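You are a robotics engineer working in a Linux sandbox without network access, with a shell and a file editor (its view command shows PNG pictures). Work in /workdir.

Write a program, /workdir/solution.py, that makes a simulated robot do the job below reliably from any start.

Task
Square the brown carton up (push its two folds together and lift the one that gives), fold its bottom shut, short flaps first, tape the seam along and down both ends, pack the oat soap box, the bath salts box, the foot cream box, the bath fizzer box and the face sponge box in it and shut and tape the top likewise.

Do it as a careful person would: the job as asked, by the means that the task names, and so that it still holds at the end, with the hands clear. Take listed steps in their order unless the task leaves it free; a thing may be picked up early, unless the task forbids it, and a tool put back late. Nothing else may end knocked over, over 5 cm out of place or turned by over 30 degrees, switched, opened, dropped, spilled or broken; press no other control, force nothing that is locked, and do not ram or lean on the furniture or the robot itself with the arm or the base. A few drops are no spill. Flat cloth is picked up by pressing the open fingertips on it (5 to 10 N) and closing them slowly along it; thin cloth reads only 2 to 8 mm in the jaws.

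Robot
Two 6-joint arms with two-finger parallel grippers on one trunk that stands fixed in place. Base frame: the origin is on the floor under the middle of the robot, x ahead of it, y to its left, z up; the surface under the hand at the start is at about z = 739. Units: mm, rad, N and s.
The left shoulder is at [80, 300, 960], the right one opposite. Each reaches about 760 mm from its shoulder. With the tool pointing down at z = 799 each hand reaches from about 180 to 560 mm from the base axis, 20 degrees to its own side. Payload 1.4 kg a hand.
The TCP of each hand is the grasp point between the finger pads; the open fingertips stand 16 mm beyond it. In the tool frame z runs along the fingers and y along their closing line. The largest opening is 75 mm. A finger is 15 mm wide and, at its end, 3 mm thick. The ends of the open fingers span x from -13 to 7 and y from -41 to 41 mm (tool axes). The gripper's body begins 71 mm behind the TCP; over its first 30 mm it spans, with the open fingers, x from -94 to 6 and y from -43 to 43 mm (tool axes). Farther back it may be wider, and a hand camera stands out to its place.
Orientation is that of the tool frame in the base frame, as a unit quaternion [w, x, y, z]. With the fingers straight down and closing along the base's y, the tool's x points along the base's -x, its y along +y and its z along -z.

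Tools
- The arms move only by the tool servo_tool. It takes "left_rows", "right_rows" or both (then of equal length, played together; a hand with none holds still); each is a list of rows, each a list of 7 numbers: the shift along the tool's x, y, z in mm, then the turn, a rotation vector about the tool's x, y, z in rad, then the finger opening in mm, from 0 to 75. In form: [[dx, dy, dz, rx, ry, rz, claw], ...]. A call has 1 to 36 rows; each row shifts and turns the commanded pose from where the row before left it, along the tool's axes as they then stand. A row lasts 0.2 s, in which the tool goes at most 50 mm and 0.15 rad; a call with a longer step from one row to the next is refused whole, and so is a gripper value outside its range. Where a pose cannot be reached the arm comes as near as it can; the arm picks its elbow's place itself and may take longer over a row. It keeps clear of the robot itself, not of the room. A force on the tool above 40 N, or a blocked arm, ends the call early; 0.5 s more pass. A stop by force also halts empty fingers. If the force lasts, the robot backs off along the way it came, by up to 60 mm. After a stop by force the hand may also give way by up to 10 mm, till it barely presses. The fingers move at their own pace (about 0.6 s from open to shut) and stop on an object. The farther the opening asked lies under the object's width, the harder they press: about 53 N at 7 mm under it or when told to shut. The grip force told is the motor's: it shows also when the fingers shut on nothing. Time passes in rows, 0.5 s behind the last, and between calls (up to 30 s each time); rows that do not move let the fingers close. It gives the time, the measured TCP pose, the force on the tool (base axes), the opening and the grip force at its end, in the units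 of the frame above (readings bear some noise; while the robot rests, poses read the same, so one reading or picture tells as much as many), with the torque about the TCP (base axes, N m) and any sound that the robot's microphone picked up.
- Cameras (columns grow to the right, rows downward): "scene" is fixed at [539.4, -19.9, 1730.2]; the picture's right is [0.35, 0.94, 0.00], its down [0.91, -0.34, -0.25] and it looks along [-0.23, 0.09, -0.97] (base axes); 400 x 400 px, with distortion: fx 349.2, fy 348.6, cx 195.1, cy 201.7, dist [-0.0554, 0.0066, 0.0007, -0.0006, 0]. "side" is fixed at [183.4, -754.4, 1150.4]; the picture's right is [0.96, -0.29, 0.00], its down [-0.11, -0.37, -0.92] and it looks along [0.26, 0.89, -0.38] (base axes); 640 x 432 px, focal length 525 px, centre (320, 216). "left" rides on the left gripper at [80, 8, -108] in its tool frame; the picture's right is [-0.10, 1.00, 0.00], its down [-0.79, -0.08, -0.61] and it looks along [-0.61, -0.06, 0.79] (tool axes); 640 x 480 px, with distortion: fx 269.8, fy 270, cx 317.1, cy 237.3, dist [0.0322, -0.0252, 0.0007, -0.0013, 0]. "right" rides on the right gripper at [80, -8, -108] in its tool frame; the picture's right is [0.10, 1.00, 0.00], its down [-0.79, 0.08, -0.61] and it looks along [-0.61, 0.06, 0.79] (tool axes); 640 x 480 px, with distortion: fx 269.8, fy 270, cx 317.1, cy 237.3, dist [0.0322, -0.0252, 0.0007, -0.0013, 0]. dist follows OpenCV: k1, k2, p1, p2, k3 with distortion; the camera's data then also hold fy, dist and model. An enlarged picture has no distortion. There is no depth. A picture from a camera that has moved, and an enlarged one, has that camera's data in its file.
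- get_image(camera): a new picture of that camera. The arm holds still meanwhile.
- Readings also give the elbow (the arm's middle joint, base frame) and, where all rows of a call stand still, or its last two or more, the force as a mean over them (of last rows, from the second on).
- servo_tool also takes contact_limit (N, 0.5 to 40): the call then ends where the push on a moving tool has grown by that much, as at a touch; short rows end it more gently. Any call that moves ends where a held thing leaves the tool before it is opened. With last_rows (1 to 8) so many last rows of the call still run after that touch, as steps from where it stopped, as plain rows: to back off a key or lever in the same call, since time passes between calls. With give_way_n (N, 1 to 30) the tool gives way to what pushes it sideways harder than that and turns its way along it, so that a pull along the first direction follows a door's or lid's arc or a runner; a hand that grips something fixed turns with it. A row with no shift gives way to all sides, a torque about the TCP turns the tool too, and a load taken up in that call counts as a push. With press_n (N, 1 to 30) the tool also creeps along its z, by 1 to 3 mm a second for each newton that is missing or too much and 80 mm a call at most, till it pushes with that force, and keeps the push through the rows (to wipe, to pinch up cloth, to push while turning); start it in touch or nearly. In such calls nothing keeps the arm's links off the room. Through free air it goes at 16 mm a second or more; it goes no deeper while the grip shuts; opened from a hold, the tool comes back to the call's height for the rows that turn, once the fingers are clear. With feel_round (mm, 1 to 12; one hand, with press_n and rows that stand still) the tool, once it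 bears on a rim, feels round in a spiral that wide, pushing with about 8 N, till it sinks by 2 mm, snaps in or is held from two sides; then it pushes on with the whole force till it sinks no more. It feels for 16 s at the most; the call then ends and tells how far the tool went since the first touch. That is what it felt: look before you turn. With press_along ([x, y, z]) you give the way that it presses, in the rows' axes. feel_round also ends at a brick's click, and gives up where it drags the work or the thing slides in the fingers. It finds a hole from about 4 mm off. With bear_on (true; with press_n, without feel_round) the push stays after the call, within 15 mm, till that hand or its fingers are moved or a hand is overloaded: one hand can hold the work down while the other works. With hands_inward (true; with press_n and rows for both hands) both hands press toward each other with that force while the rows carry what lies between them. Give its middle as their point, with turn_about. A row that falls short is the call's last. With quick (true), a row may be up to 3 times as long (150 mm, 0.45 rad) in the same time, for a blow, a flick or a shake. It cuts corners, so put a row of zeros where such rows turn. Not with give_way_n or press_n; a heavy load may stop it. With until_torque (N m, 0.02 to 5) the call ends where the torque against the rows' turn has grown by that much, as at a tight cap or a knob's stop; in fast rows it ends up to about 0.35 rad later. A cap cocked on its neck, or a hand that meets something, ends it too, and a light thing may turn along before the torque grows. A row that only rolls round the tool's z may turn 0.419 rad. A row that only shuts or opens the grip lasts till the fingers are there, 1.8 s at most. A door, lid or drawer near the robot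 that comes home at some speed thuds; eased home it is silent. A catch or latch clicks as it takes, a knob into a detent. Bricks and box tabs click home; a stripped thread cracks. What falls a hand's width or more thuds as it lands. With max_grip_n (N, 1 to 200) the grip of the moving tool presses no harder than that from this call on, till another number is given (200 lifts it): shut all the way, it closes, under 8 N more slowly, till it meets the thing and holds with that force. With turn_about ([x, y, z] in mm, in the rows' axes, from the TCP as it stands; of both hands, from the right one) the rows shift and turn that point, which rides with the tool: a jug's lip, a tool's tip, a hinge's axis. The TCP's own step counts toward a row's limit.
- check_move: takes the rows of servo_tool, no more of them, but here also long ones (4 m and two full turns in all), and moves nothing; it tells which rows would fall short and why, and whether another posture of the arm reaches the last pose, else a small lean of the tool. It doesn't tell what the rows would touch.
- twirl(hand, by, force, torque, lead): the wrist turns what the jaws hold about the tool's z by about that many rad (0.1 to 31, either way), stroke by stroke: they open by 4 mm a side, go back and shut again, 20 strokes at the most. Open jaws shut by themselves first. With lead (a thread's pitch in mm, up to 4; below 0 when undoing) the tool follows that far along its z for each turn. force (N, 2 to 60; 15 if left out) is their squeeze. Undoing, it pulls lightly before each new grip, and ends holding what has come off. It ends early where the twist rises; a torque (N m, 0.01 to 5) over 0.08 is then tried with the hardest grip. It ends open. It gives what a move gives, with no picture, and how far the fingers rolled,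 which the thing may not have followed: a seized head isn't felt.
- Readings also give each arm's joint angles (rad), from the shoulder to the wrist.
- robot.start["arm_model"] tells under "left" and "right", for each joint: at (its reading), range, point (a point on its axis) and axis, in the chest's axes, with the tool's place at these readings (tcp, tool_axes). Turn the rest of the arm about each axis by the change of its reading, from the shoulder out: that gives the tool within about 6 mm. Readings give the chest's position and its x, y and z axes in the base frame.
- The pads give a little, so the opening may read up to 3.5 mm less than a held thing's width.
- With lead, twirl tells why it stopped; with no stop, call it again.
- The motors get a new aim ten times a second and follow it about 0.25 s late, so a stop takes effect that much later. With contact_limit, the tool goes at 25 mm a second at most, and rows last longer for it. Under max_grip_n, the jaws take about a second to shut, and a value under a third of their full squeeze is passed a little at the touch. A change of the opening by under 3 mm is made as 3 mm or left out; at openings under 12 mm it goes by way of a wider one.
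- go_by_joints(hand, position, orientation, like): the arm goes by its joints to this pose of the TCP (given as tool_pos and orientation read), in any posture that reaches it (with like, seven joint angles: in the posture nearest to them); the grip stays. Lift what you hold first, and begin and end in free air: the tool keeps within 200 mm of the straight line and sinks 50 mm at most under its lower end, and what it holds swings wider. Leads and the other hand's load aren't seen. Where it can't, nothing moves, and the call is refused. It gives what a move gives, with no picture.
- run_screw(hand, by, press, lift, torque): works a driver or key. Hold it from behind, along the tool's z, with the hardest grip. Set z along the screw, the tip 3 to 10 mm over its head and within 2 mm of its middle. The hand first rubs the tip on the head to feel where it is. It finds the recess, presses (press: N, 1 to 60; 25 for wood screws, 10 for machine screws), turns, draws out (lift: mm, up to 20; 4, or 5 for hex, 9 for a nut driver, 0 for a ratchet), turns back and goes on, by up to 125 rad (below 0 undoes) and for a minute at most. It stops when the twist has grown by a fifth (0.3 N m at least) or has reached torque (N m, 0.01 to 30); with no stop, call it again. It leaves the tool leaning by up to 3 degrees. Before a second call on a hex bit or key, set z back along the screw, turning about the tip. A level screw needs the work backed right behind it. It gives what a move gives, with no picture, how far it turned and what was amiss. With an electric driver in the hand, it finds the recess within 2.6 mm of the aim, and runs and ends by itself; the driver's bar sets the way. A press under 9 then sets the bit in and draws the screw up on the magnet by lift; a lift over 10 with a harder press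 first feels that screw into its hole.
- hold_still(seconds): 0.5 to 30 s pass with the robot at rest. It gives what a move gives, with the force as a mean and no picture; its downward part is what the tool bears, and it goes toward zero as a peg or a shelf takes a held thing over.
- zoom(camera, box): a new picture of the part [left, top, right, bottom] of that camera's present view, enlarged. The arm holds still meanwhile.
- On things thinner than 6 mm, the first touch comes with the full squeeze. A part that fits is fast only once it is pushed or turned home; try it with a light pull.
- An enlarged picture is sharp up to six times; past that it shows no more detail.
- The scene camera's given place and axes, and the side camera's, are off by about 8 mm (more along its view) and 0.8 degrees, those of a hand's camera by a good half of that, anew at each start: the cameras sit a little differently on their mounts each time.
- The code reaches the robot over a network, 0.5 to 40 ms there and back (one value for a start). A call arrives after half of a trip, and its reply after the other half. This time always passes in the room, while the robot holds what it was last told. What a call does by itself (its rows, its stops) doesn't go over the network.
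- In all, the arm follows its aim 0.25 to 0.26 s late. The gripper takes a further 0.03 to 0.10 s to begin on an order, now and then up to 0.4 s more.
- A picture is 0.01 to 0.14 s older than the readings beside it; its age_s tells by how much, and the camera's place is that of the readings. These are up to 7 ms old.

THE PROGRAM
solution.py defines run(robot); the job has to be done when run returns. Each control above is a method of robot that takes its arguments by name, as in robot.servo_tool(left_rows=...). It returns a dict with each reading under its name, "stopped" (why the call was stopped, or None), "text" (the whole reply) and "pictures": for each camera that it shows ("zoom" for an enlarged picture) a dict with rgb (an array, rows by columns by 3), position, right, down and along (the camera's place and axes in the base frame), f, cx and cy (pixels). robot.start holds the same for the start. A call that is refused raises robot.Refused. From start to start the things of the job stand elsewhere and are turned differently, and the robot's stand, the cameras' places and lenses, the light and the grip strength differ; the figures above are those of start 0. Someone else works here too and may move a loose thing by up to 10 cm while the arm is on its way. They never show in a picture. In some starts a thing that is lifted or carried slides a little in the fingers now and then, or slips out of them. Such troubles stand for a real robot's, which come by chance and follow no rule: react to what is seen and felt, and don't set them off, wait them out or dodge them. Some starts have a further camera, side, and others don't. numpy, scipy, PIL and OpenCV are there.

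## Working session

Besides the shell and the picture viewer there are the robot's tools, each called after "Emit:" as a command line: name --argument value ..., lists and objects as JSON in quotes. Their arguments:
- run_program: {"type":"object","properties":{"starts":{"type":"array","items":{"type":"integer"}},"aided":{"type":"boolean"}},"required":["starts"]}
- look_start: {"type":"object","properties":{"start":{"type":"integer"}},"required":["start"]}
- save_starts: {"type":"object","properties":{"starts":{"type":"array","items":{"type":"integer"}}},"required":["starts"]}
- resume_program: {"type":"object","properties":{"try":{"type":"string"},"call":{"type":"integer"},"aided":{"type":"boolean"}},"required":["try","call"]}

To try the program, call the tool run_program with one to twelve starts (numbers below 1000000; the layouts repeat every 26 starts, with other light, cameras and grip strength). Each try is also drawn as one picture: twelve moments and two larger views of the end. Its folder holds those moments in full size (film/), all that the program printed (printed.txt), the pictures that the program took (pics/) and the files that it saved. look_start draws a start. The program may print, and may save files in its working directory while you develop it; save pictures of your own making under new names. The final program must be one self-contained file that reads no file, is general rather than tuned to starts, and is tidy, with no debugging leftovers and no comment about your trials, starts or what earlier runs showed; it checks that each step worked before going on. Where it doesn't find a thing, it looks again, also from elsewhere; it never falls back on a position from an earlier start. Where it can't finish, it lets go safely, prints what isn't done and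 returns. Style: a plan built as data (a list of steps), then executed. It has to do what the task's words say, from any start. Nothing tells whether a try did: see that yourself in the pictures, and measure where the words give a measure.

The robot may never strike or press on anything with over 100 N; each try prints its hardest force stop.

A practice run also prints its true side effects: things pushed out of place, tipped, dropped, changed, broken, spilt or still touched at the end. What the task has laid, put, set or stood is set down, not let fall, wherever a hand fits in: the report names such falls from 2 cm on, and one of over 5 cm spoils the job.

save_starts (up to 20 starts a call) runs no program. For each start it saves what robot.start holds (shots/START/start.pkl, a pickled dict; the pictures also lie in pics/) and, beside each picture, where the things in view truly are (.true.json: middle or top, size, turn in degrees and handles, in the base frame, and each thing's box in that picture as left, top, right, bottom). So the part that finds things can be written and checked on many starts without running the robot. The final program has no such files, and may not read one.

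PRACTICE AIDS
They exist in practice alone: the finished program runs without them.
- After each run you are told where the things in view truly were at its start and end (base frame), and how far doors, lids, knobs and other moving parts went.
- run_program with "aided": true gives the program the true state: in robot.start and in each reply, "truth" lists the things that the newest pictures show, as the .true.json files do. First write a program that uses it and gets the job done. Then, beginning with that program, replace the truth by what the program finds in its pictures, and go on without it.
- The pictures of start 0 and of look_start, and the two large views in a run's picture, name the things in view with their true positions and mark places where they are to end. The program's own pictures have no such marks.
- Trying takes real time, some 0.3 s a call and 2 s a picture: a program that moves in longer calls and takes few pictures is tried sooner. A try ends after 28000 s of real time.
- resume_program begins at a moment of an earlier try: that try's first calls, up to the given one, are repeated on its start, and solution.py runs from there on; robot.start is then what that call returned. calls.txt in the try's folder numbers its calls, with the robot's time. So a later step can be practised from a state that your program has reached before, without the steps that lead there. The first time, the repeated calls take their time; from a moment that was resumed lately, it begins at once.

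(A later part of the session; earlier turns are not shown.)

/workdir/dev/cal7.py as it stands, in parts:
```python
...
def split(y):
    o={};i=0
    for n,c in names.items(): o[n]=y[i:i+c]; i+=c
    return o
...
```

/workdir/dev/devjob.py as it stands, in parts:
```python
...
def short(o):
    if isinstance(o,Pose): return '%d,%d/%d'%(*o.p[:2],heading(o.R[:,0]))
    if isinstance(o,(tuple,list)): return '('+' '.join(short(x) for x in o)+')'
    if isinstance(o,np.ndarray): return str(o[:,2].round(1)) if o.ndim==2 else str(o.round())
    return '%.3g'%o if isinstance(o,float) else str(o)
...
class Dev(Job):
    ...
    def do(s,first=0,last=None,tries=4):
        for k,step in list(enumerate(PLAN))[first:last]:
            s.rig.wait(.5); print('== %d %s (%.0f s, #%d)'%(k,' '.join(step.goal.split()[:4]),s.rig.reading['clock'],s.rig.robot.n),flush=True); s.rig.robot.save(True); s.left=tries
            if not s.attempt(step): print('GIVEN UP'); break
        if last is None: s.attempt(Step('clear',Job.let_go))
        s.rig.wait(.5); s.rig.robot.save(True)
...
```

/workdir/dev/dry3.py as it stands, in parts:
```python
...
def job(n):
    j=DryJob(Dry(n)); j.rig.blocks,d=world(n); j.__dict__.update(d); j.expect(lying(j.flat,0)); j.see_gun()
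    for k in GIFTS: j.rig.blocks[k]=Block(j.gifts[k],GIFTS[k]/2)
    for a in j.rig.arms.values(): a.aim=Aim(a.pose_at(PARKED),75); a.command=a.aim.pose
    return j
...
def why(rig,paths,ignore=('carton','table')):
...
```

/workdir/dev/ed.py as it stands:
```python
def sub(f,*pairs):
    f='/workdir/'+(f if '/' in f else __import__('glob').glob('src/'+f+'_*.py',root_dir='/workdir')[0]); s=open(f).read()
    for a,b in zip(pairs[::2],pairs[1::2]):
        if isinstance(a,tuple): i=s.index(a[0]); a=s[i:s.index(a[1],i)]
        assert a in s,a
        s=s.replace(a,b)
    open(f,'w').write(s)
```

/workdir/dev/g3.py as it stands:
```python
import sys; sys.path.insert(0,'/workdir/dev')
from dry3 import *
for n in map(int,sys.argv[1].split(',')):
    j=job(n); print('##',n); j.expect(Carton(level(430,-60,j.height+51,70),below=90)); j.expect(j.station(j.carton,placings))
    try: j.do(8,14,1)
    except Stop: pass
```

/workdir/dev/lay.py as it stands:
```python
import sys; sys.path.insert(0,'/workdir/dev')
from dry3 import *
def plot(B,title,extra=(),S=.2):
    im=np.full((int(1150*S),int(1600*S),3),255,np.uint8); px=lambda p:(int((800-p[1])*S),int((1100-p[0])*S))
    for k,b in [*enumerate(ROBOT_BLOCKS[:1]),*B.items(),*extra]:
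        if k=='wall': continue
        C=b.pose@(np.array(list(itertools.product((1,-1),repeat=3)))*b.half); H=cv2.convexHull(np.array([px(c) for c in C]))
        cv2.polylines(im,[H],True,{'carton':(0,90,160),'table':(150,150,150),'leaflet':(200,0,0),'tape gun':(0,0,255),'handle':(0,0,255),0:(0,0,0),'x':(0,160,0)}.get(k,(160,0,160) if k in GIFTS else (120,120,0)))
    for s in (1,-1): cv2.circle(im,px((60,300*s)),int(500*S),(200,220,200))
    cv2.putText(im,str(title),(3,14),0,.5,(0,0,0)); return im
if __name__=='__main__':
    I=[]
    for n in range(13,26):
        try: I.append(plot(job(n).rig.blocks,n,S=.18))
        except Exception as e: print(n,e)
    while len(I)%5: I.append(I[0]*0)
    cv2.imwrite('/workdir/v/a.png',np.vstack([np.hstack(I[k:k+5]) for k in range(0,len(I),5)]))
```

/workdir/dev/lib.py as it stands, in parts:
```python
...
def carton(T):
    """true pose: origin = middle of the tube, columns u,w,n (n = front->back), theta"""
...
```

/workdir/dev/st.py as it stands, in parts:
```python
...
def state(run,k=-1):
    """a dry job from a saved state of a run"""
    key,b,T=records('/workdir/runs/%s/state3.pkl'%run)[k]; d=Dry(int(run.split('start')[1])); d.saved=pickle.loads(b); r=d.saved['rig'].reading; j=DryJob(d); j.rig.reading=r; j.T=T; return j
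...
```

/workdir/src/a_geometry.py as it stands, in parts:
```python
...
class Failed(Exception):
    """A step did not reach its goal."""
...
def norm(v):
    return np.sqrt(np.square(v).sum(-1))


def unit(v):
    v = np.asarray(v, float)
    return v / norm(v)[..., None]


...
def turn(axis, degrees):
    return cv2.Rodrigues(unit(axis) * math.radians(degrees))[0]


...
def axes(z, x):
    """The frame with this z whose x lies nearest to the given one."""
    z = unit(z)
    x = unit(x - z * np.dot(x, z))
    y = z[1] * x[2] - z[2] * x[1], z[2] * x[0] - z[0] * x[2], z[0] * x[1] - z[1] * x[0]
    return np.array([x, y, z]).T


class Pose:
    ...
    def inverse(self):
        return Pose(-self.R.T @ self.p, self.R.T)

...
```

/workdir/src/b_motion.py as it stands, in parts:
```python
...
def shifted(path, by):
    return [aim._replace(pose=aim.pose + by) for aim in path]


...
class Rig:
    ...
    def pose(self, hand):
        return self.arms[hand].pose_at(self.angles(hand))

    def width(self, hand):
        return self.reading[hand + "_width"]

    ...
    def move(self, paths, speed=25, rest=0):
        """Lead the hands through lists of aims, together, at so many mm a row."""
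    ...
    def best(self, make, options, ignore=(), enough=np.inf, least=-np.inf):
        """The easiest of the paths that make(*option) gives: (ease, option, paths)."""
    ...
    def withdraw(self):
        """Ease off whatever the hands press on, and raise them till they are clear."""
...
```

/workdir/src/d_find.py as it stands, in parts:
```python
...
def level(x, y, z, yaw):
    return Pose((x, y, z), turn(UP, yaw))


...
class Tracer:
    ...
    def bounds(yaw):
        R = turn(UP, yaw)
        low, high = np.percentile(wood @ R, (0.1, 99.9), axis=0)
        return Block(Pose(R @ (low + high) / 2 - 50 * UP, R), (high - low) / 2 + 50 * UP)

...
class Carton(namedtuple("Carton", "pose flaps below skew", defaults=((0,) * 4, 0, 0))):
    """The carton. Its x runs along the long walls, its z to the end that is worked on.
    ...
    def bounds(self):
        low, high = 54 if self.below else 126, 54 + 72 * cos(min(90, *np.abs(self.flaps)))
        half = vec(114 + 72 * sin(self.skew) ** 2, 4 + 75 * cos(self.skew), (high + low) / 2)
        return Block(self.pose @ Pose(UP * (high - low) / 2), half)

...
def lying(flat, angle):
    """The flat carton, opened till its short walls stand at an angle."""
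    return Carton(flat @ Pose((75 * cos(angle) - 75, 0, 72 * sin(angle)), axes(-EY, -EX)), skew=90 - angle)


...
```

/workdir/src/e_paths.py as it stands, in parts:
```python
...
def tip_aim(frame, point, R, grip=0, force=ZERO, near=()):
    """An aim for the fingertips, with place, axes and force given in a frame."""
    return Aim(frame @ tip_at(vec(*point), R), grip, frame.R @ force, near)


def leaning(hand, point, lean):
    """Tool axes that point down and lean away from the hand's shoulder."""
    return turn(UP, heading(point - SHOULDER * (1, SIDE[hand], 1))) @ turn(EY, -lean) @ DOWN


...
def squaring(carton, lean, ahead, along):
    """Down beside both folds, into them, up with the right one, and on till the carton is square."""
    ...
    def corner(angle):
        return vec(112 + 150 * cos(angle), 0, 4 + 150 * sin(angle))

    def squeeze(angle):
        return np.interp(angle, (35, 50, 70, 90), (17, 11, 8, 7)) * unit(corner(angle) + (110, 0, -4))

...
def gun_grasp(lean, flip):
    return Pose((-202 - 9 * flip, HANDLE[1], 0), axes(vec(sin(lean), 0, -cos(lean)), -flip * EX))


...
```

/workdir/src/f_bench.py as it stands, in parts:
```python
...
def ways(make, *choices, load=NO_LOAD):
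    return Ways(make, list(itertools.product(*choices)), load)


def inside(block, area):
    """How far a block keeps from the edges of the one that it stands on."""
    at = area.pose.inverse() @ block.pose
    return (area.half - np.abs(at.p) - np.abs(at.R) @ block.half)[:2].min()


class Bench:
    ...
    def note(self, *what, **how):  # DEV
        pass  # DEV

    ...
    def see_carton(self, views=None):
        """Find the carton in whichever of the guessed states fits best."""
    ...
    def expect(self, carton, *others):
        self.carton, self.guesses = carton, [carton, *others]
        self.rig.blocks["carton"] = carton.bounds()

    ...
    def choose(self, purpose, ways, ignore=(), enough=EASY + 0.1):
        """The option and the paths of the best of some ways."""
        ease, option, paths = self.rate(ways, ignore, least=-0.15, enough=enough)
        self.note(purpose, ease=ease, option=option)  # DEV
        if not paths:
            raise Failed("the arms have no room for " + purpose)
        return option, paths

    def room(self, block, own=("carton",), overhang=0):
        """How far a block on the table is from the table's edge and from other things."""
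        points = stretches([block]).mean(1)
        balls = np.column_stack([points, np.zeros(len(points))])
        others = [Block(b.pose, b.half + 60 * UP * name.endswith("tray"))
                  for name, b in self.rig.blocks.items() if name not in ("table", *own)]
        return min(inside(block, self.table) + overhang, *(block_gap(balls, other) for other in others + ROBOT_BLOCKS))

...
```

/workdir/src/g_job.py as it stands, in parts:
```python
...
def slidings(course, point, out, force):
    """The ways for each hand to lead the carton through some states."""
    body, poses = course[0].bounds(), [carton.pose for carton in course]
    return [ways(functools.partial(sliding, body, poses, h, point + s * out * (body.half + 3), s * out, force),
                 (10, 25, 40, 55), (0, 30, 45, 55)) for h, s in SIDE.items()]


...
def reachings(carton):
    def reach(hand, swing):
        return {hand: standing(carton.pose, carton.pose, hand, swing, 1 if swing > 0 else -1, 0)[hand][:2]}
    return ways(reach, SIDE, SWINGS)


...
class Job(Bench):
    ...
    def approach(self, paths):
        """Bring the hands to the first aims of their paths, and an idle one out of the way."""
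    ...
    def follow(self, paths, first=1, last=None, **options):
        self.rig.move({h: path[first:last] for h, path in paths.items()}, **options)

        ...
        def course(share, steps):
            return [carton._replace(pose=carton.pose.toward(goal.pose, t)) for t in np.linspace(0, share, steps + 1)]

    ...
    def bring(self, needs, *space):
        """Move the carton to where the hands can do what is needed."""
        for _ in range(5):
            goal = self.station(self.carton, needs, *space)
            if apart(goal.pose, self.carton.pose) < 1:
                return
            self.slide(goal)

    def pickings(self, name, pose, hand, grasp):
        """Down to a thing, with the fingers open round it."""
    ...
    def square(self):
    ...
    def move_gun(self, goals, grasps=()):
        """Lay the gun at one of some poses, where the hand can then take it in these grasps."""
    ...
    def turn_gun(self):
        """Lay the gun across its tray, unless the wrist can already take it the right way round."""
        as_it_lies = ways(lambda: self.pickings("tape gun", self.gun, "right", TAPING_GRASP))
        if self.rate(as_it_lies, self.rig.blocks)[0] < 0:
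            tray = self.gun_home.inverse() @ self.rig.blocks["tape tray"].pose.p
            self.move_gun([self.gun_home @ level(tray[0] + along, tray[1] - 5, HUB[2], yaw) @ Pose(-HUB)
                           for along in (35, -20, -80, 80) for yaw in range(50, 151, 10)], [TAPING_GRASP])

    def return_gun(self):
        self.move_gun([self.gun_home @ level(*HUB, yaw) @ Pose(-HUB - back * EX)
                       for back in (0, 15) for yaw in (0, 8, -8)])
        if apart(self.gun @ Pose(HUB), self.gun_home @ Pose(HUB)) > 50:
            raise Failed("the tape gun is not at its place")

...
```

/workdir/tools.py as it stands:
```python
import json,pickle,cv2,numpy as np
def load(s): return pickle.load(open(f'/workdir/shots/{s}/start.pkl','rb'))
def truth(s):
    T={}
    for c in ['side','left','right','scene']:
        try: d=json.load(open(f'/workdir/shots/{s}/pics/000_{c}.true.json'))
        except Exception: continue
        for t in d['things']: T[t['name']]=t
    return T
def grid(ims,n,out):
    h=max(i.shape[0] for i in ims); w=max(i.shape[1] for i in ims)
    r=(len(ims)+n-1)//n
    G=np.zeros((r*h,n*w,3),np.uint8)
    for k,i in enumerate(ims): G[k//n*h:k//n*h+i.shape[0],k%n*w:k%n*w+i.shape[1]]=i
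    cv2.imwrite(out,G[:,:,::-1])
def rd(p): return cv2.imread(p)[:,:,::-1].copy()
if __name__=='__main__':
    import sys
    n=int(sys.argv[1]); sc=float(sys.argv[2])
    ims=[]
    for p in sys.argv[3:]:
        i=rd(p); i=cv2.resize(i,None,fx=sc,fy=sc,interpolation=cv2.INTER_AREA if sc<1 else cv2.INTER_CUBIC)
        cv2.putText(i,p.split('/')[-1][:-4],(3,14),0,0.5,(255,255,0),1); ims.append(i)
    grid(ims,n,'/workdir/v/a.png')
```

```bash
cd /workdir; for s in 1 16; do echo S$s; sed -n '/== 1/,$p' runs/078_start$s/printed.txt | head -17 | cut -c1-130; done; echo; sed -n '1,/== 4/p' runs/078_start13/printed.txt | grep -v lags | cut -c1-120
```

```text
--
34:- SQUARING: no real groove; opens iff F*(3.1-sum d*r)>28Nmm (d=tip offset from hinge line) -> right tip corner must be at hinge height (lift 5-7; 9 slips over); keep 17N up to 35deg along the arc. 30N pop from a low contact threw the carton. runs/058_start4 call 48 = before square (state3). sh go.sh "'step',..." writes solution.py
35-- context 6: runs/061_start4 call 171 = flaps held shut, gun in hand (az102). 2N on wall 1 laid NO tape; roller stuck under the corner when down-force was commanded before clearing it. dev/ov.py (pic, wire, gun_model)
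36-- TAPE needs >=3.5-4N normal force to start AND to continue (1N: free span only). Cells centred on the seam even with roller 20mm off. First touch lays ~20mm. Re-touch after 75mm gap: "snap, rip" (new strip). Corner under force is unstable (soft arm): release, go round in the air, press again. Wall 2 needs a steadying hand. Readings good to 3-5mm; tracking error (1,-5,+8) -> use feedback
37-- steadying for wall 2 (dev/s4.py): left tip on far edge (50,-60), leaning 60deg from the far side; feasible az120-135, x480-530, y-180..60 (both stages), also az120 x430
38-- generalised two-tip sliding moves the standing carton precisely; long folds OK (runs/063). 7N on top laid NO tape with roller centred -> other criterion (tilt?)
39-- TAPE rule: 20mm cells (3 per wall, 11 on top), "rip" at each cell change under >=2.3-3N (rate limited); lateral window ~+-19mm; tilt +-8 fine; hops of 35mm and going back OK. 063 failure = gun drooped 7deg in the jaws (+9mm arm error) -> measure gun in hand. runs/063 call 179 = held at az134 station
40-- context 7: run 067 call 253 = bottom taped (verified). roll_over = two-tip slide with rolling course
S1
== 1 square the carton up (95 s, #42)
  station 0.24 (465 -136 66.4 0) 
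  squaring 0.29 (30 0.4 -20) 
  slipped  5.5 
#49 slipped L e[-72 -68  13] F[0 0 0] w0 R e[11 55 34] F[ 0  0 -3] w0 c[ 446 -191  736] az74 w0 th2.0 
  slipped  3 
#54 slipped L e[-15 -12   0] F[1 1 0] w0 R e[ 8 10 11] F[-1  0  2] w0 c[ 457 -173  737] az72 w0 th2.0 
  slipped  0.5 
#59 slipped L e[-15 -13   1] F[0 1 0] w0 R e[11 11 15] F[-1 -1  3] w0 c[ 469 -161  737] az71 w0 th2.0 
  slipped  -2 
#64 slipped L e[-12 -12   1] F[2 0 0] w0 R e[14 14 18] F[-1  0  4] w0 c[ 481 -152  737] az70 w0 th2.0 
  open  (-4.5 -4.2 354 353) 
  open  (-3 -3.08 355 354) 
square the carton up: the carton's folds do not give
  tips [188.    5.4 -23.5] [-197.7  -12.1  -29. ] [546, 263, 250]
#83 L e[-11  -6   0] F[-2 -2  3] w0 R e[-2  1 -1] F[ 0  0 -1] w0 c[ 485 -147  736] az69 w0 th2.0 
   saw carton 486,-145 az69 sk90.0 f0,0,0,0 q68,39,36,40,33,27 | err 2,1,2 a0.1 sk88.0 f0,0,0,0
S16
== 1 square the carton up (94 s, #42)
  station 0.16 (432 -62.5 74.9 23) 
  slide  (1 [0. 4. 0.] (0.472 (10 0)) (0.346 (10 0))) 
  lags  (-1,6/-4,-4 0,14/-12,-8 0,17/-5,-12) 
   saw carton 438,-45 az74 sk90.0 f0,0,0,0 q67 | err 1,6,0 a-0.0 sk88.0 f0,0,0,0
  station 0.16 (408 -55.4 74.6 31.6) 
  slide  (1 [0. 4. 0.] (0.268 (40 0)) (0.415 (10 0))) 
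  lags  (0,5/-3,-2 -4,3/-7,-5 0,2/-5,-5 0,3/-3,-5) 
   saw carton 408,-54 az75 sk90.0 f0,0,0,0 q69 | err -1,0,0 a0.5 sk88.0 f0,0,0,0
  station 0.25 (408 -53.9 75.3 0) 
  squaring 0.25 (30 0.2 -20) 
  slipped  5.5 
#74 slipped L e[-41 -58  20] F[ 0 -1  0] w0 R e[ 9 50 35] F[0 0 0] w0 c[402 -80 749] az80 w0 th2.0 
  slipped  3 
#80 slipped L e[-41 -58  19] F[ 0 -1  0] w0 R e[ 9 50 34] F[-1  0  0] w0 c[401 -82 749] az82 w0 th2.0 
  slipped  0.5 
#85 slipped L e[-10 -11   1] F[0 0 1] w0 R e[ 7 11 11] F[-1 -1  2] w0 c[405 -74 750] az82 w0 th2.0 

== 0 find the things on (1 s, #1)
   saw tape gun 766,-343 az26
   saw oat soap box 369,291 az28 | err 0,0,1 a0.0
   saw bath salts box 326,370 az33 | err 1,0,1 a0.3
   saw foot cream box 433,380 az121 | err 1,0,1 a-0.5
   saw bath fizzer box 525,380 az26 | err 1,0,1 a0.5
   saw face sponge box 478,457 az126 | err 1,0,1 a1.2
   saw carton 471,-32 az89 sk90.0 f0,0,0,0 q62 | err 1,0,2 a2.0 sk88.0 f0,-99,0,0
== 1 square the carton up (96 s, #42)
  station 0.24 (471 -31.7 89.1 0) 
  squaring 0.44 (42 0.2 0) 
  slipped  5.5 
#49 slipped L e[-26 -54  21] F[1 1 0] w0 R e[-23  66  33] F[-4  0  1] w0 c[469 -60 749] az92 w0 th2.0 
  slipped  3 
#55 slipped L e[-28 -53  22] F[-1  0  0] w0 R e[-23  66  29] F[-1  1  0] w0 c[469 -51 749] az90 w0 th2.0 
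  slipped  0.5 
#61 slipped L e[-25 -51  19] F[ 1 -1  0] w0 R e[-24  67  29] F[ 1 -1  0] w0 c[462 -77 759] az93 w0 th2.0 
  slipped  -2 
#67 slipped L e[-26 -54  21] F[1 1 0] w0 R e[-24  65  29] F[ 1  0 -1] w0 c[461 -61 749] az92 w0 th2.0 
  slipped  -4.5 
#72 slipped L e[ -6 -10   0] F[-1  1  0] w0 R e[ 5 18 24] F[ 2 -3  4] w0 c[462 -37 750] az93 w0 th2.0 
  open  (-7 -6.95 359 358) 
square the carton up: the carton's folds do not give
  tips [194.8   5.9 -49.2] [-197.   -11.8  -51. ] [546, 263, 250]
#83 L e[-2 -3  0] F[ 0 -2  3] w0 R e[ 0  1 -3] F[1 0 0] w0 c[465 -26 749] az88 w0 th2.0 
   saw carton 463,-24 az89 sk90.0 f0,0,0,0 q71,38,33,34,27,27 | err -2,2,2 a0.4 sk88.0 f0,0,0,0
  station 0.17 (463 -23.8 93 8) 
  slide  (1 [0. 4. 0.] (0.714 (10 0)) (0.538 (10 0))) 
   saw carton 460,29 az92 sk90.0 f0,0,0,0 q70 | err -2,-3,1 a0.7 sk88.0 f0,0,0,0
  station 0.16 (460 9.1 96.7 28) 
  slide  (1 [0. 4. 0.] (0.625 (10 0)) (0.428 (10 0))) 
   saw carton 459,49 az96 sk90.0 f0,0,0,0 q72 | err -1,-2,1 a0.3 sk88.0 f0,0,0,0
  station 0.16 (459 18.7 100 38) 
  slide  (1 [0. 4. 0.] (0.244 (10 0)) (0.638 (25 0))) 
   saw carton 459,59 az100 sk90.0 f0,0,0,0 q70 | err 1,0,1 a-0.9 sk88.0 f0,0,0,0
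  station 0.16 (459 19 100 40) 
  slide  (1 [  0.   4. -50.] (0.282 (10 0)) (0.387 (25 0))) 
   saw carton 459,69 az109 sk90.0 f0,0,0,0 q69 | err 1,0,1 a-1.4 sk88.0 f0,0,0,0
  station 0.15 (489 28.6 105 58) 
  slide  (1 [0. 4. 0.] (0.252 (40 0)) (0.577 (10 0))) 
  >> left hand out of reach, approached as far as the arm can: row 2 (row 2: the arm would meet the other arm; short by 
  >> right hand out of reach, approached as far as the arm can: row 2 (row 2: the arm would meet the other arm; short by
  >> left hand out of reach, approached as far as the arm can: row 1 (row 1: the arm would meet the other arm; short by 
  >> left hand out of reach, approached as far as the arm can: row 1 (row 1: the arm would meet the other arm; short by 
  >> left hand out of reach, approached as far as the arm can: row 1 (row 1: the arm would meet the other arm; short by 
   saw carton 466,52 az112 sk90.0 f0,0,0,0 q73 | err -1,4,2 a-0.6 sk88.0 f0,0,0,0
  squaring -0.03 (30 0.4 20) 
  slipped  5.5 
#170 slipped L e[ 15 -54  35] F[ 2  0 -1] w0 R e[-62  71  13] F[ 2 -2 -1] w0 c[414 123 755] az111 w0 th2.0 
  slipped  3 
#175 slipped L e[  0 -12   6] F[0 0 0] w0 R e[-15  21   1] F[-3  0  0] w0 c[414 122 749] az111 w0 th2.0 
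  slipped  0.5 
#180 slipped L e[  2 -12   5] F[-1  0  0] w0 R e[-14  20   4] F[-4 -1  1] w0 c[416 116 749] az111 w0 th2.0 
  slipped  -2 
#185 slipped L e[  1 -11   5] F[0 0 0] w0 R e[-11  16   6] F[-4  0 -1] w0 c[416 119 749] az111 w0 th2.0 
  slipped  -4.5 
#191 slipped L e[ 16 -55  36] F[0 1 0] w0 R e[-70  83  18] F[ 0  0 -2] w0 c[415 123 749] az111 w0 th2.0 
  slipped  -7 
#197 slipped L e[ 15 -56  36] F[ 0  1 -1] w0 R e[-62  75  18] F[ 4 -3  1] w0 c[413 125 749] az110 w0 th2.0 
square the carton up: the carton's folds do not give
  tips [187.5  -3.9 -68.9] [-195.3  -18.1  -70.6] [546, 263, 250]
#200 L e[  2 -10   4] F[ 1 -2  2] w0 R e[-1  2 -1] F[0 0 0] w0 c[413 125 749] az110 w0 th2.0 
   saw carton NOTHING 43,37,34,34,33,30
   saw carton 413,125 az109 sk90.0 f0,0,0,0 q72,38,33,29,27,28 | err 0,-1,2 a-1.5 sk88.0 f0,0,0,0
  station 0.13 (443 14.6 101 130) 
  slide  (1 [0. 4. 0.] (0.452 (40 0)) (0.38 (10 0))) 
  >> left hand out of reach, approached as far as the arm can: row 2 (row 2: the arm would meet the other arm; short by 
  >> right hand out of reach, approached as far as the arm can: row 2 (row 2: the arm would meet the other arm; short by
   saw carton 440,15 az104 sk90.0 f0,0,0,0 q72 | err 0,-1,2 a-0.1 sk88.0 f0,0,0,0
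  station 0.25 (440 14.9 104 0) 
  squaring 0.23 (30 0.2 0) 
  open  (5.5 4.48 361 343) 
#252 over L e[ 0 -1  0] F[0 0 0] w0 R e[-10   0   3] F[-1 -2  9] w0 c[417 162 799] az103 w0 th135.0 
   saw carton 430,112 az104 sk-2.0 f0,0,1,2 q64,36,23,32,32,26 | err -1,-2,2 a0.4 sk-1.8 f0,0,0,0
== 2 stand it with its (469 s, #261)
  station 0.11 (430 112 104 0) 
  standing the carton up 0.14 (left 36 1) 
   saw carton 420,112 az105 sk0.7 f2,-1,0,0 q56,32 | err 1,-1,1 a0.2 sk1.2 f0,0,0,0
== 3 fold the short bottom (517 s, #273)
  station 0.12 (420 112 105 0) 
  the short flaps 0.12 ((0 30) (40 -15)) 
#276 in L e[ 1 -1  7] F[-1 -4  8] w0 R e[  3 -14  -9] F[0 3 3] w0 c[424 100 869] az96 w-89 th92.2 fb-2 lb142 rb145
   saw carton 424,100 az97 sk-2.0 f87,-3,88,0 q63 | err 1,1,1 a0.5 sk-2.0 f85,-2,88,-1
== 4 fold the long bottom (576 s, #286)
```

```bash
cd /workdir && cat dev/st.py | head -20; grep -n "def lying" -A8 src/d_find.py; cat > dev/g4.py <<'F'
import sys; sys.path.insert(0,'/workdir/dev')
from st import *
from lay import plot
j=state('078_start13',5)
for lean in (0,15,30,45,60):
  for flip in (1,-1):
    print(lean,flip,end=''); why(j.rig,j.pickings('tape gun',j.gun,'right',gun_grasp(lean,flip)),j.rig.blocks)
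print(short(j.rig.blocks['tape tray'].pose),j.gun_home.inverse()@j.rig.blocks['tape tray'].pose.p)
cv2.imwrite('v/a.png',np.hstack([plot(j.rig.blocks,13,S=.22),plot(job(10).rig.blocks,10,S=.22)]))
F
python3 dev/g4.py
```

```text
import sys,os; os.environ['DRY']='1'; sys.path.insert(0,'/workdir/dev')
from dry3 import *
def state(run,k=-1):
    """a dry job from a saved state of a run"""
    key,b,T=records('/workdir/runs/%s/state3.pkl'%run)[k]; d=Dry(int(run.split('start')[1])); d.saved=pickle.loads(b); r=d.saved['rig'].reading; j=DryJob(d); j.rig.reading=r; j.T=T; return j
import json
from f3 import draw,crop
def view(j,run,name):
    """a calibrated view of a run's picture (only its own hand is masked)"""
    f='/workdir/runs/%s/pics/%s'%(run,name); d=json.load(open(f+'.json')); d=d.get('camera',d); d['rgb']=tools.rd(f+'.png'); c=name.split('_')[1].replace('zoom','scene'); e=j.eyes
    v=View(c,d,np.array([[0,0,-5000,1.]]))
    if c in SIDE: q=e.angles(v); v.pose=j.rig.arms[c].pose_at(q)@e.mounts[c]; v.balls=j.rig.arms[c].balls(q,70)[0]
    v.pose=v.pose@e.slips[c]; return v.masked()
306:def lying(flat, angle):
307-    """The flat carton, opened till its short walls stand at an angle."""
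308-    return Carton(flat @ Pose((75 * cos(angle) - 75, 0, 72 * sin(angle)), axes(-EY, -EX)), skew=90 - angle)
309-
310-
311-def find_carton(tracer, guess, reach):
312-    """The carton that fits best near a guess, and how clearly its edges show."""
313-    def merit(carton):
314-        return (tracer.support(carton.panels()) - 0.3).sum() - np.abs(np.subtract(carton.flaps, guess.flaps)).sum() / 40
0 1    right -0.38:reach -0.33:reach -0.30:reach
0 -1    right -0.45:j5 -0.45:j5 -0.45:j5
15 1    right -0.01:reach 0.02:reach 0.04:reach
15 -1    right -0.40:j5 -0.40:j5 -0.41:j5
30 1    right 0.35:reach 0.37:reach 0.36:reach
30 -1    right -0.38:j5 -0.39:j5 -0.41:j5
45 1    right 0.70:reach 0.69:reach 0.66:reach
45 -1    right -0.42:j5 -0.44:j5 -0.46:j5
60 1    right 0.73:j4 0.76:j4 0.10:near0
60 -1    right -0.54:j5 -0.57:j5 -0.59:j5
620,-362/113 [-139.2   47.7  -29. ]
```

View /workdir/v/a.png

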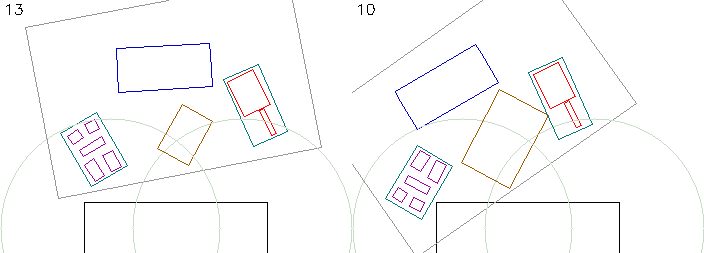

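```bash
cd /workdir && python3 - <<'F'
import sys; sys.path.insert(0,'/workdir/dev')
from ed import sub
sub('e',('def squaring(','    def corner('),'''def squaring(carton, lean, ahead, along, crease=9):
    """Down beside both folds, into them, up with the right one, and on till the carton is square.

    The right jaws are so far open that with one tip on the table the other is as high as the crease.
    """
    table, start = carton.flat @ Pose((8 * carton.is_flat - 75, along, -7)), 90 - carton.skew

    def aim(s, point, force=ZERO, angle=0):
        R = axes(vec(s * sin(lean), ahead + angle / 400, -cos(lean)), -EY)
        grip = round(crease / sin(lean) - 5) if s < 0 else 0
        return tip_aim(table, point - grip / 2 * np.sign(R[2, 1]) * R[:, 1], R, grip, force)

''','(17, 11, 8, 7)','(19, 11, 8, 7)',
('    fold, other, push = ','    for angle in np.maximum'),'''    fold, other, push = vec(-113, 0, 2), corner(start) + (1, 0, -2), squeeze(start) * (1 if carton.is_flat else 0.4)
    down = -4 * UP * carton.is_flat
    left = [aim(1, fold + (-20, 0, 70)), aim(1, fold - 17 * EX, -3 * UP), aim(1, fold, vec(5, 0, -2)),
            aim(1, fold, push * EX - 3 * UP)]
    right = [aim(-1, other + (12, 0, 70)), aim(-1, other - down + 10 * EX * (not carton.is_flat), down),
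             aim(-1, other - down, down - 2 * unit(push)), aim(-1, other - down, down - push)]
''',
'R = turn(np.cross(UP, normal), tilt) @ leaning(hand, at @ point, lean)','R = turn(np.cross(UP, normal) + 1e-9, tilt) @ leaning(hand, at @ point, lean)')
sub('g',('    def pry(','    def square('),'''    def pry(self, paths):
        """Push the left fold against the right hand, which lifts the other fold till it gives."""
        rig = self.rig
        lags = {h: rig.lag(h, path[1]) for h, path in paths.items()}
        for h in SIDE:
            paths[h] = shifted(paths[h], -lags["right"] * (1, 1, 0) - lags[h] * UP)

        def go(*stages, wider=0):
            aims = {h: [path[k] for k in stages] for h, path in paths.items()}
            aims["right"] = [aim._replace(grip=aim.grip + wider) for aim in aims["right"]]
            rig.move(aims, 8, rest=1)
            return norm(rig.pose("right") @ TIP - rig.pose("left") @ TIP)

        for wider in (0, 3.5, -3.5):
            if go(2, wider=wider) < 360 or (shut := go(3, wider=wider)) < 340:
                self.note("slipped", option=(wider, rig.width("right")), snap=None)  # DEV
                self.crease -= 0.7
                raise Failed("a fingertip has slipped over its fold")
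            self.note("shut", option=(*lags.values(), shut, rig.width("right")), snap=None)  # DEV
            if go(4, 5, 6, wider=wider) < shut - 8:
                return
            go(3, wider=wider)
        raise Failed("the carton's folds do not give")

''','''("squaring", squarings(carton), ["table"], 0.2)[0])''','''("squaring", squarings(carton), ["table"], 0.2)[0], self.crease)''',
'''if it falls short."""
''','''if it falls short."""

    crease = 9
''',
'def squarings(carton):','''def draggings(course, point, out, force):
    """The ways for each hand to drag the flat carton by its upper face."""
    body, poses = course[0].bounds(), [carton.pose for carton in course]
    return [ways(functools.partial(sliding, body, poses, h, point + 115 * s * out, -EY, force), (10, 25, 40), [0])
            for h, s in SIDE.items()]


def squarings(carton):''',
('            force, grips = 5, [','        else:\n            force, z'),'''            force, grips = 5, [(vec(25, -3, along), EX) for along in (0, 35, -35)]
''','        carton = self.carton\n        if carton.is_flat:','        carton = self.carton\n        leadings = draggings if carton.is_flat else slidings\n        if carton.is_flat:',
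'for way in slidings(course(','for way in leadings(course(','zip(SIDE, slidings(states','zip(SIDE, leadings(states',
('            tray = self.gun_home.inverse()','    def return_gun'),'''            hubs = self.spots("tape gun", vec(42, 42, 29), range(-680, -159, 40), self.gun @ HUB)
            guns = [hub @ Pose(-HUB * (1, 1, 0)) for hub in hubs]
            self.move_gun([gun for gun in guns if self.room(Block(gun @ Pose((-140, 45, 0)), vec(155, 50, 29)),
                                                            ("tape gun", "handle", "tape tray"), 200) > 20],
                          [TAPING_GRASP])

''',
('        for x, y, yaw in SPOTS:','                holds = '),'''        for pose in self.spots(name, box.half, range(-40, 641, 40), vec(400, 260, 0)):
            if best[0] < EASY:
''',('SPOTS = ','GUN = '),'')
sub('f','    def station(','''    def spots(self, name, half, sideways, wish):
        """The free poses on the table and on its tray for a thing's foot, those near a wish first."""
        tray = "gift tray" if name in GIFTS else "tape tray"
        block, spots = self.rig.blocks[tray], []
        places = [block.pose @ vec(x, y, 1) for x in (0, -30, 30) for y in range(-100, 101, 25)]
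        places += [vec(x, y, self.height) for x in range(240, 561, 40) for y in sideways]
        for place in sorted(places, key=lambda place: norm((place - wish)[:2]) + 150 * (place[2] == self.height)):
            for yaw in range(0, 360, 20):
                foot = Block(level(*place, yaw) + half * UP, half)
                on_tray = place[2] != self.height
                if (not on_tray or inside(foot, block) > 20) and self.room(foot, (name, "handle", on_tray and tray)) > 25:
                    spots.append(foot.pose)
        return spots

    def station(''')
F
cat > dev/g4.py <<'F'
import sys; sys.path.insert(0,'/workdir/dev')
from st import *
j=state('078_start13',5); print(j.gun.p-j.height,j.rig.blocks['tape tray'].pose.p-j.height); j.turn_gun(); print(j.gun.p[2]-j.height); j.return_gun()
for n in (10,0,4,6,8,5):
    j=job(n); print('#',n); j.expect(Carton(level(480,-60,j.height+126,135),(90,45,90,45))); j.expect(j.station(j.carton,tapings)); j.turn_gun(); print(short(j.rig.blocks['tape tray'].pose.inverse()@j.gun@Pose(HUB)));j.return_gun()
F
python3 dev/g4.py | grep -v grip
```

```text
[   22.3 -1087.3    35. ] [ -123.5 -1106.8     6. ]
  moving the tape gun 0.15 (510,-506/-80 30 1) cpu0
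36.0
  moving the tape gun 0.16 (749,-364/18 15 1) cpu0
# 10
  station 0.06 (480 40 159 148) cpu4
  moving the tape gun -0.04 (688,-116/59 30 1) cpu4
0,-74/126
  moving the tape gun 0.36 (800,-132/25 30 1) cpu4
# 0
  station 0.16 (480 -100 135 40) cpu0
  moving the tape gun 0.33 (595,-344/59 0 1) cpu1
0,24/158
  moving the tape gun 0.33 (598,-471/-7 0 1) cpu1
# 4
  station 0.17 (480 -60 139 8) cpu2
  moving the tape gun 0.27 (502,-573/20 0 1) cpu3
0,25/130
  moving the tape gun 0.50 (477,-636/-18 0 1) cpu3
# 6
  station 0.12 (450 -160 131 112) cpu2
  moving the tape gun 0.28 (364,-623/0 0 1) cpu2
0,24/130
  moving the tape gun 0.54 (318,-673/-38 0 1) cpu2
# 8
  station 0.17 (480 -60 139 8) cpu1
  moving the tape gun 0.21 (667,-266/59 30 1) cpu1
0,25/140
  moving the tape gun 0.23 (684,-354/11 30 1) cpu1
# 5
  station 0.16 (495 -60 139 23) cpu0
  moving the tape gun 0.25 (665,-252/59 30 1) cpu1
0,-24/151
  moving the tape gun 0.28 (726,-362/1 30 1) cpu1
```

```bash
cd /workdir && cat > go.sh <<'G'
cat > /workdir/solution.py <<F
import sys; sys.path.insert(0,'/workdir/dev')
from devjob import *
def run(robot): logged(robot,$1)
F
G
cat >> dev/devjob.py <<'F'
def logged(robot,*a):
    with open('log.txt','w') as f, contextlib.redirect_stdout(f):
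        try: Dev(robot).do(*a)
        except Stop: print('STOPPED')
        except Exception: print('CRASH',traceback.format_exc()[-500:].replace('\n','|'))
    L=open('log.txt').read().splitlines(); k=''
    for l in L:
        if l.startswith('=='): k=l.split()[1]
        elif l and l[0] not in ' #': print('[%s]'%k,l if 'CRASH' in l else l.split(': ',1)[-1][:70])
    print('last step',k)
F
cat > lg.sh <<'F'
# lg.sh RUN FROMSTEP [TOSTEP] [exclude]
sed -n "/^== $2 /,/^== ${3:-99} /p" runs/$1/log.txt | grep -vE "${4:-lags|roll |station}" | cut -c1-135
F
sh go.sh "1,None,2"
```

```text
(no output)
```

Emit:
resume_program --try "078_start1" --call 42 --aided true

```text
start 1: the program ran to its end; ended at 199 s after 43 calls; force stops 1, the hardest at 40 N; side effects: parcel back is still touched; parcel left is still touched; picture: runs/079_start1/film.png
truly, at the start (base frame, mm): brown carton middle [496.0, -67.0, 732.0], turned -114.0 degrees; oat soap box middle [653.0, 165.0, 753.0], turned 71.0 degrees; brown carton inside top [456.0, -48.0, 808.0], turned -114.0 degrees; bath salts box middle [568.0, 193.0, 756.0], turned 76.0 degrees; foot cream box middle [640.0, 273.0, 753.0], turned -15.0 degrees; bath fizzer box middle [707.0, 336.0, 757.0], turned -21.0 degrees; face sponge box middle [621.0, 360.0, 752.0], turned -12.0 degrees; brown carton back bottom flap middle [354.0, -167.0, 741.0], turned to 0.0 degrees (shut 90.0, open 0.0); brown carton right bottom flap middle [343.0, -201.0, 734.0], turned to -0.0 degrees (shut 90.0, open 0.0); brown carton front bottom flap middle [415.0, -30.0, 732.0], turned to 0.0 degrees (shut 90.0, open 0.0); brown carton back wall middle [435.0, -203.0, 741.0], turned to 178.0 degrees (shut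 90.0, open 0.0); brown carton left bottom flap middle [433.0, 0.0, 738.0], turned to 0.0 degrees (shut 90.0, open 0.0); brown carton right wall middle [421.0, -236.0, 734.0], turned to 2.0 degrees (shut 90.0, open 0.0); brown carton left wall middle [511.0, -35.0, 738.0], turned to 2.0 degrees (shut 90.0, open 0.0); brown carton back top flap middle [516.0, -240.0, 741.0], turned to 0.0 degrees (shut 90.0, open 0.0); brown carton right top flap middle [498.0, -270.0, 734.0], turned to -0.0 degrees (shut 90.0, open 0.0)
truly, at the end (base frame, mm): brown carton middle [530.0, -32.0, 732.0], turned -111.0 degrees; oat soap box middle [653.0, 165.0, 753.0], turned 71.0 degrees; brown carton inside top [489.0, -16.0, 809.0], turned -111.0 degrees; bath salts box middle [557.0, 196.0, 756.0], turned 66.0 degrees; foot cream box middle [640.0, 273.0, 753.0], turned -15.0 degrees; bath fizzer box middle [707.0, 336.0, 757.0], turned -21.0 degrees; face sponge box middle [621.0, 360.0, 752.0], turned -12.0 degrees; brown carton left wall middle [567.0, 60.0, 808.0], turned to 80.5 degrees (shut 90.0, open 0.0); brown carton right wall middle [485.0, -148.0, 807.0], turned to 80.5 degrees (shut 90.0, open 0.0); brown carton left bottom flap middle [487.0, 91.0, 808.0], turned to 1.5 degrees (shut 90.0, open 0.0); brown carton back wall middle [521.0, -55.0, 883.0], turned to 99.5 degrees (shut 90.0, open 0.0); brown carton right bottom flap middle [406.0, -116.0, 807.0], turned to 0.7 degrees (shut 90.0, open 0.0); brown carton left top flap middle [646.0, 29.0, 808.0], turned to 0.0 degrees (shut 90.0, open 0.0); brown carton right top flap middle [564.0, -179.0, 807.0], turned to -0.0 degrees (shut 90.0, open 0.0); brown carton back bottom flap middle [439.0, -23.0, 882.0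], turned to 1.5 degrees (shut 90.0, open 0.0); brown carton front bottom flap middle [448.0, 0.0, 732.0], turned to 0.5 degrees (shut 90.0, open 0.0)
truly, parts that move: brown carton back bottom flap turns from 90 (shut) to 0 (open) degrees: 0 at the start, 0 to 1.6 on the way, 1.5 at the end; brown carton right bottom flap turns from 90 (shut) to 0 (open) degrees: -0 at the start, -0 to 0.7 on the way, 0.7 at the end; brown carton front bottom flap turns from 90 (shut) to 0 (open) degrees: 0 at the start, 0 to 0.5 on the way, 0.5 at the end; brown carton back wall turns from 90 (shut) to 0 (open) degrees: 178 at the start, 82.3 to 178 on the way, 99.5 at the end; brown carton left bottom flap turns from 90 (shut) to 0 (open) degrees: 0 at the start, 0 to 1.6 on the way, 1.5 at the end; brown carton right wall turns from 90 (shut) to 0 (open) degrees: 2 at the start, 2 to 97.7 on the way, 80.5 at the end; brown carton left wall turns from 90 (shut) to 0 (open) degrees: 2 at the start, 2 to 97.7 on the way, 80.5 at the end; brown carton back top flap turns from 90 (shut) to 0 (open) degrees: 0 at the start, 0 to 0 on the way, 0 at the end
[1] the carton does not stay square
[1] stopped in row 7 (left hand): the force on the tool passed its limit a
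[1] STOPPED
last step 1
```

```bash
cd /workdir && sh lg.sh 079_start1 1; ls runs/079_start1/pics | grep png | tr '\n' ' '
```

```text
== 1 square the carton up (96 s, #1)
  squaring 0.26 (30 0.4 -20) 
  shut  ([ 5. -5.  1.] [9. 4. 0.] 363 11.7) 
#6 shut L e[ -9 -12   2] F[ 5 15  3] w0 R e[0 5 2] F[ -7 -14   3] w12 c[ 458 -152  736] az68 w0 th2.0 
#13 over L e[-1  0 -4] F[-1  0 -1] w0 R e[-31 -14 -32] F[0 0 2] w0 c[528 -10 807] az58 w0 th78.2 kb2 lb1
   saw carton 526,-38 az63 sk42.9 f4,-3,-3,5 q31,33,55,37,33,22 | err 1,0,6 a-0.7 sk43.9 f2,-99,1,2
square the carton up: the carton does not stay square
  tips [ -46.3 -193.   231.2] [-300.5 -193.4   25. ] [545, 276]
#21 L e[-1  0  1] F[ 1  0 -1] w75 R e[ 0  0 -1] F[-1  0 -1] w75 c[525 -39 788] az63 w0 th46.1 kb2 lb2
   saw carton 526,-38 az62 sk43.7 f4,-5,-2,5 q59 | err 1,1,5 a-0.9 sk43.9 f2,0,1,2
  squaring -0.12 (30 0.4 0) 
  >> stopped in row 7 (left hand): the force on the tool passed its limit at 40 N (the readings are from after the stop); the commanded
square the carton up: stopped in row 7 (left hand): the force on the tool passed its limit at 40 N (the readings are from after the sto
  tips [133.5  50.3 -44. ] [-121.6  -96.3  -60. ] [545, 264, 112]
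#38 L e[0 0 0] F[4 0 0] w0 R e[0 0 0] F[-1  0  1] w14 c[526 -44 807] az68 w0 th80.6 kb2 lb2
STOPPED
063_scene.png 072_scene.png 079_zoom.png 080_left.png 081_right.png 082_zoom.png 084_scene.png 085_zoom.png 086_left.png 087_right.png 094_zoom.png 095_left.png 096_right.png 102_zoom.png 103_scene.png 104_zoom.png 105_left.png 106_right.png 
```

```bash
cd /workdir && ls runs/079_start1/film; python3 - <<'F'
import cv2,glob,numpy as np
f=sorted(glob.glob('/workdir/runs/079_start1/film/*.png'))
I=[cv2.imread(p) for p in f]; print([i.shape for i in I][:2])
F
cat runs/079_start1/calls.txt | sed -n 43,58p | cut -c1-90; python3 tools.py 2 0.9 runs/079_start1/pics/0{63,72}_scene.png
```

```text
00_0s.png
01_14s.png
02_37s.png
03_51s.png
04_64s.png
05_95s.png
06_108s.png
07_122s.png
08_133s.png
09_174s.png
10_197s.png
11_199s.png
[(400, 640, 3), (400, 640, 3)]
43 95.7 s hold_still
44 99.2 s servo_tool
45 102.1 s servo_tool
46 104.6 s servo_tool
47 106.2 s servo_tool
48 107.9 s servo_tool
49 107.9 s get_image
50 111.2 s servo_tool
51 114.9 s servo_tool
52 116.2 s servo_tool
53 117.2 s servo_tool
54 119.1 s servo_tool
55 122.2 s servo_tool
56 122.2 s get_image
57 132.7 s hold_still
58 137.1 s servo_tool
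```

View /workdir/v/a.png

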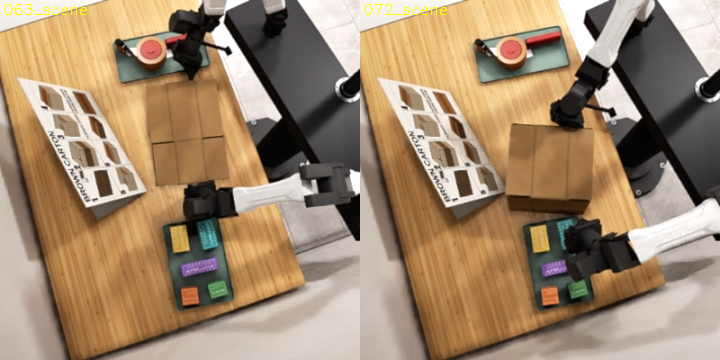

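```bash
cd /workdir && python3 - <<'F'
import sys; sys.path.insert(0,'/workdir/dev')
from ed import sub
sub('e','''    The right jaws are so far open that with one tip on the table the other is as high as the crease.
''','''    While it is flat, one right fingertip stands on the table and the other is as high as the crease;
    once it has opened, the right fingers straddle the fold.
''',('        grip = round(crease','    def corner('),'''        grip = 0 if s > 0 else round(crease / sin(lean) - 4) if carton.is_flat else 44
        beside = vec(cos(lean), 0, -sin(lean)) if carton.is_flat else vec(-cos(lean), 0, 0.2 - sin(lean))
        return tip_aim(table, point + grip / 2 * beside, R, grip, force)

''','aim(-1, other - down + 10 * EX * (not carton.is_flat), down),','aim(-1, other - down + vec(16, 0, 4) * (not carton.is_flat), down),',
('def overbending','def flap_grasp'),'''def overbending(flat, square):
    """Press the raised corner on, far past square, so that the creases set."""
    def aim(angle, down, left, lift=0):
        shift = flat.R @ (150 * cos(angle), 0, 150 * sin(angle) - 150 + lift)
        return Aim(square + shift, None, -flat.R @ (left, 0, down))

    return {"right": [aim(92, 15, 3), aim(105, 14, 2), aim(120, 10, 2), aim(136, 9, 2.5, 5),
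                      *(aim(angle, 0, 0, 8) for angle in (135, 120, 105, 90)), aim(80, 0, 0, 60)]}


''')
sub('g',('    def pry(','        lags = '),'''    def reach_folds(self):
        """Bring the fingertips down beside both folds; gives their paths."""
        carton = self.carton
        paths = squaring(carton, *self.choose("squaring", squarings(carton), ["table"], 0.2)[0], self.crease)
        self.approach(paths)
        self.guesses = [lying(carton.flat, angle) for angle in (34, 0, 22, 50, 70, 90)]
        self.follow(paths, 1, 2, speed=10, rest=2)
        return paths

    def pry(self, paths):
        """Push the left fold against the right hand, which lifts the other fold till it gives."""
        rig = self.rig
''',('        def go(*stages','            rig.move(aims, 8'),'''        def go(*stages, wider=0, share=1):
            aims = {h: [Aim(path[k].pose, path[k].grip and path[k].grip + wider, share * path[k].force) for k in stages]
                    for h, path in paths.items()}
''','''< shut - 8:
                return
''','''< shut - 8:
                go(7, 8, 9, wider=wider)
                go(8, 7, wider=wider, share=0.3)
                go(6, wider=wider, share=0)
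                return
''',('    def square(','        self.follow(onward, 0, 1'),'''    def unfold(self):
        if self.carton.is_flat:
            self.bring(lambda carton: [squarings(carton), reachings(lying(carton.flat, 90))],
                       lambda carton: [carton, lying(carton.flat, 98)])
            self.pry(self.reach_folds())
            self.expect(*self.guesses)
            self.rig.withdraw()
            self.see_carton()
        if self.carton.is_flat:
            raise Failed("the carton has fallen flat again")

    def square(self):
        rig, flat = self.rig, self.carton.flat
        self.follow(self.reach_folds(), 2, speed=10)
        self.note("square", snap=None)  # DEV
        onward = overbending(flat, rig.pose("right"))
''','''        Step("square the carton up", Job.square),''','''        Step("push the carton's folds together and lift the one that gives", Job.unfold),
        Step("square the carton up", Job.square),''')
F
grep -n "def is_flat" -A3 src/d_find.py;  grep -n "def flat(" -A4 src/d_find.py; sed -i 's/j.do(8,14,1)/j.do(9,15,1)/' dev/g3.py
```

```text
277:    def is_flat(self):
278-        return self.skew == 90
279-
280-    @property
272:    def flat(self):
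273-        """The pose that the lying carton would have if it were pressed flat."""
274-        return self.pose @ lying(Pose(), 90 - self.skew).pose.inverse()
275-
276-    @property
```

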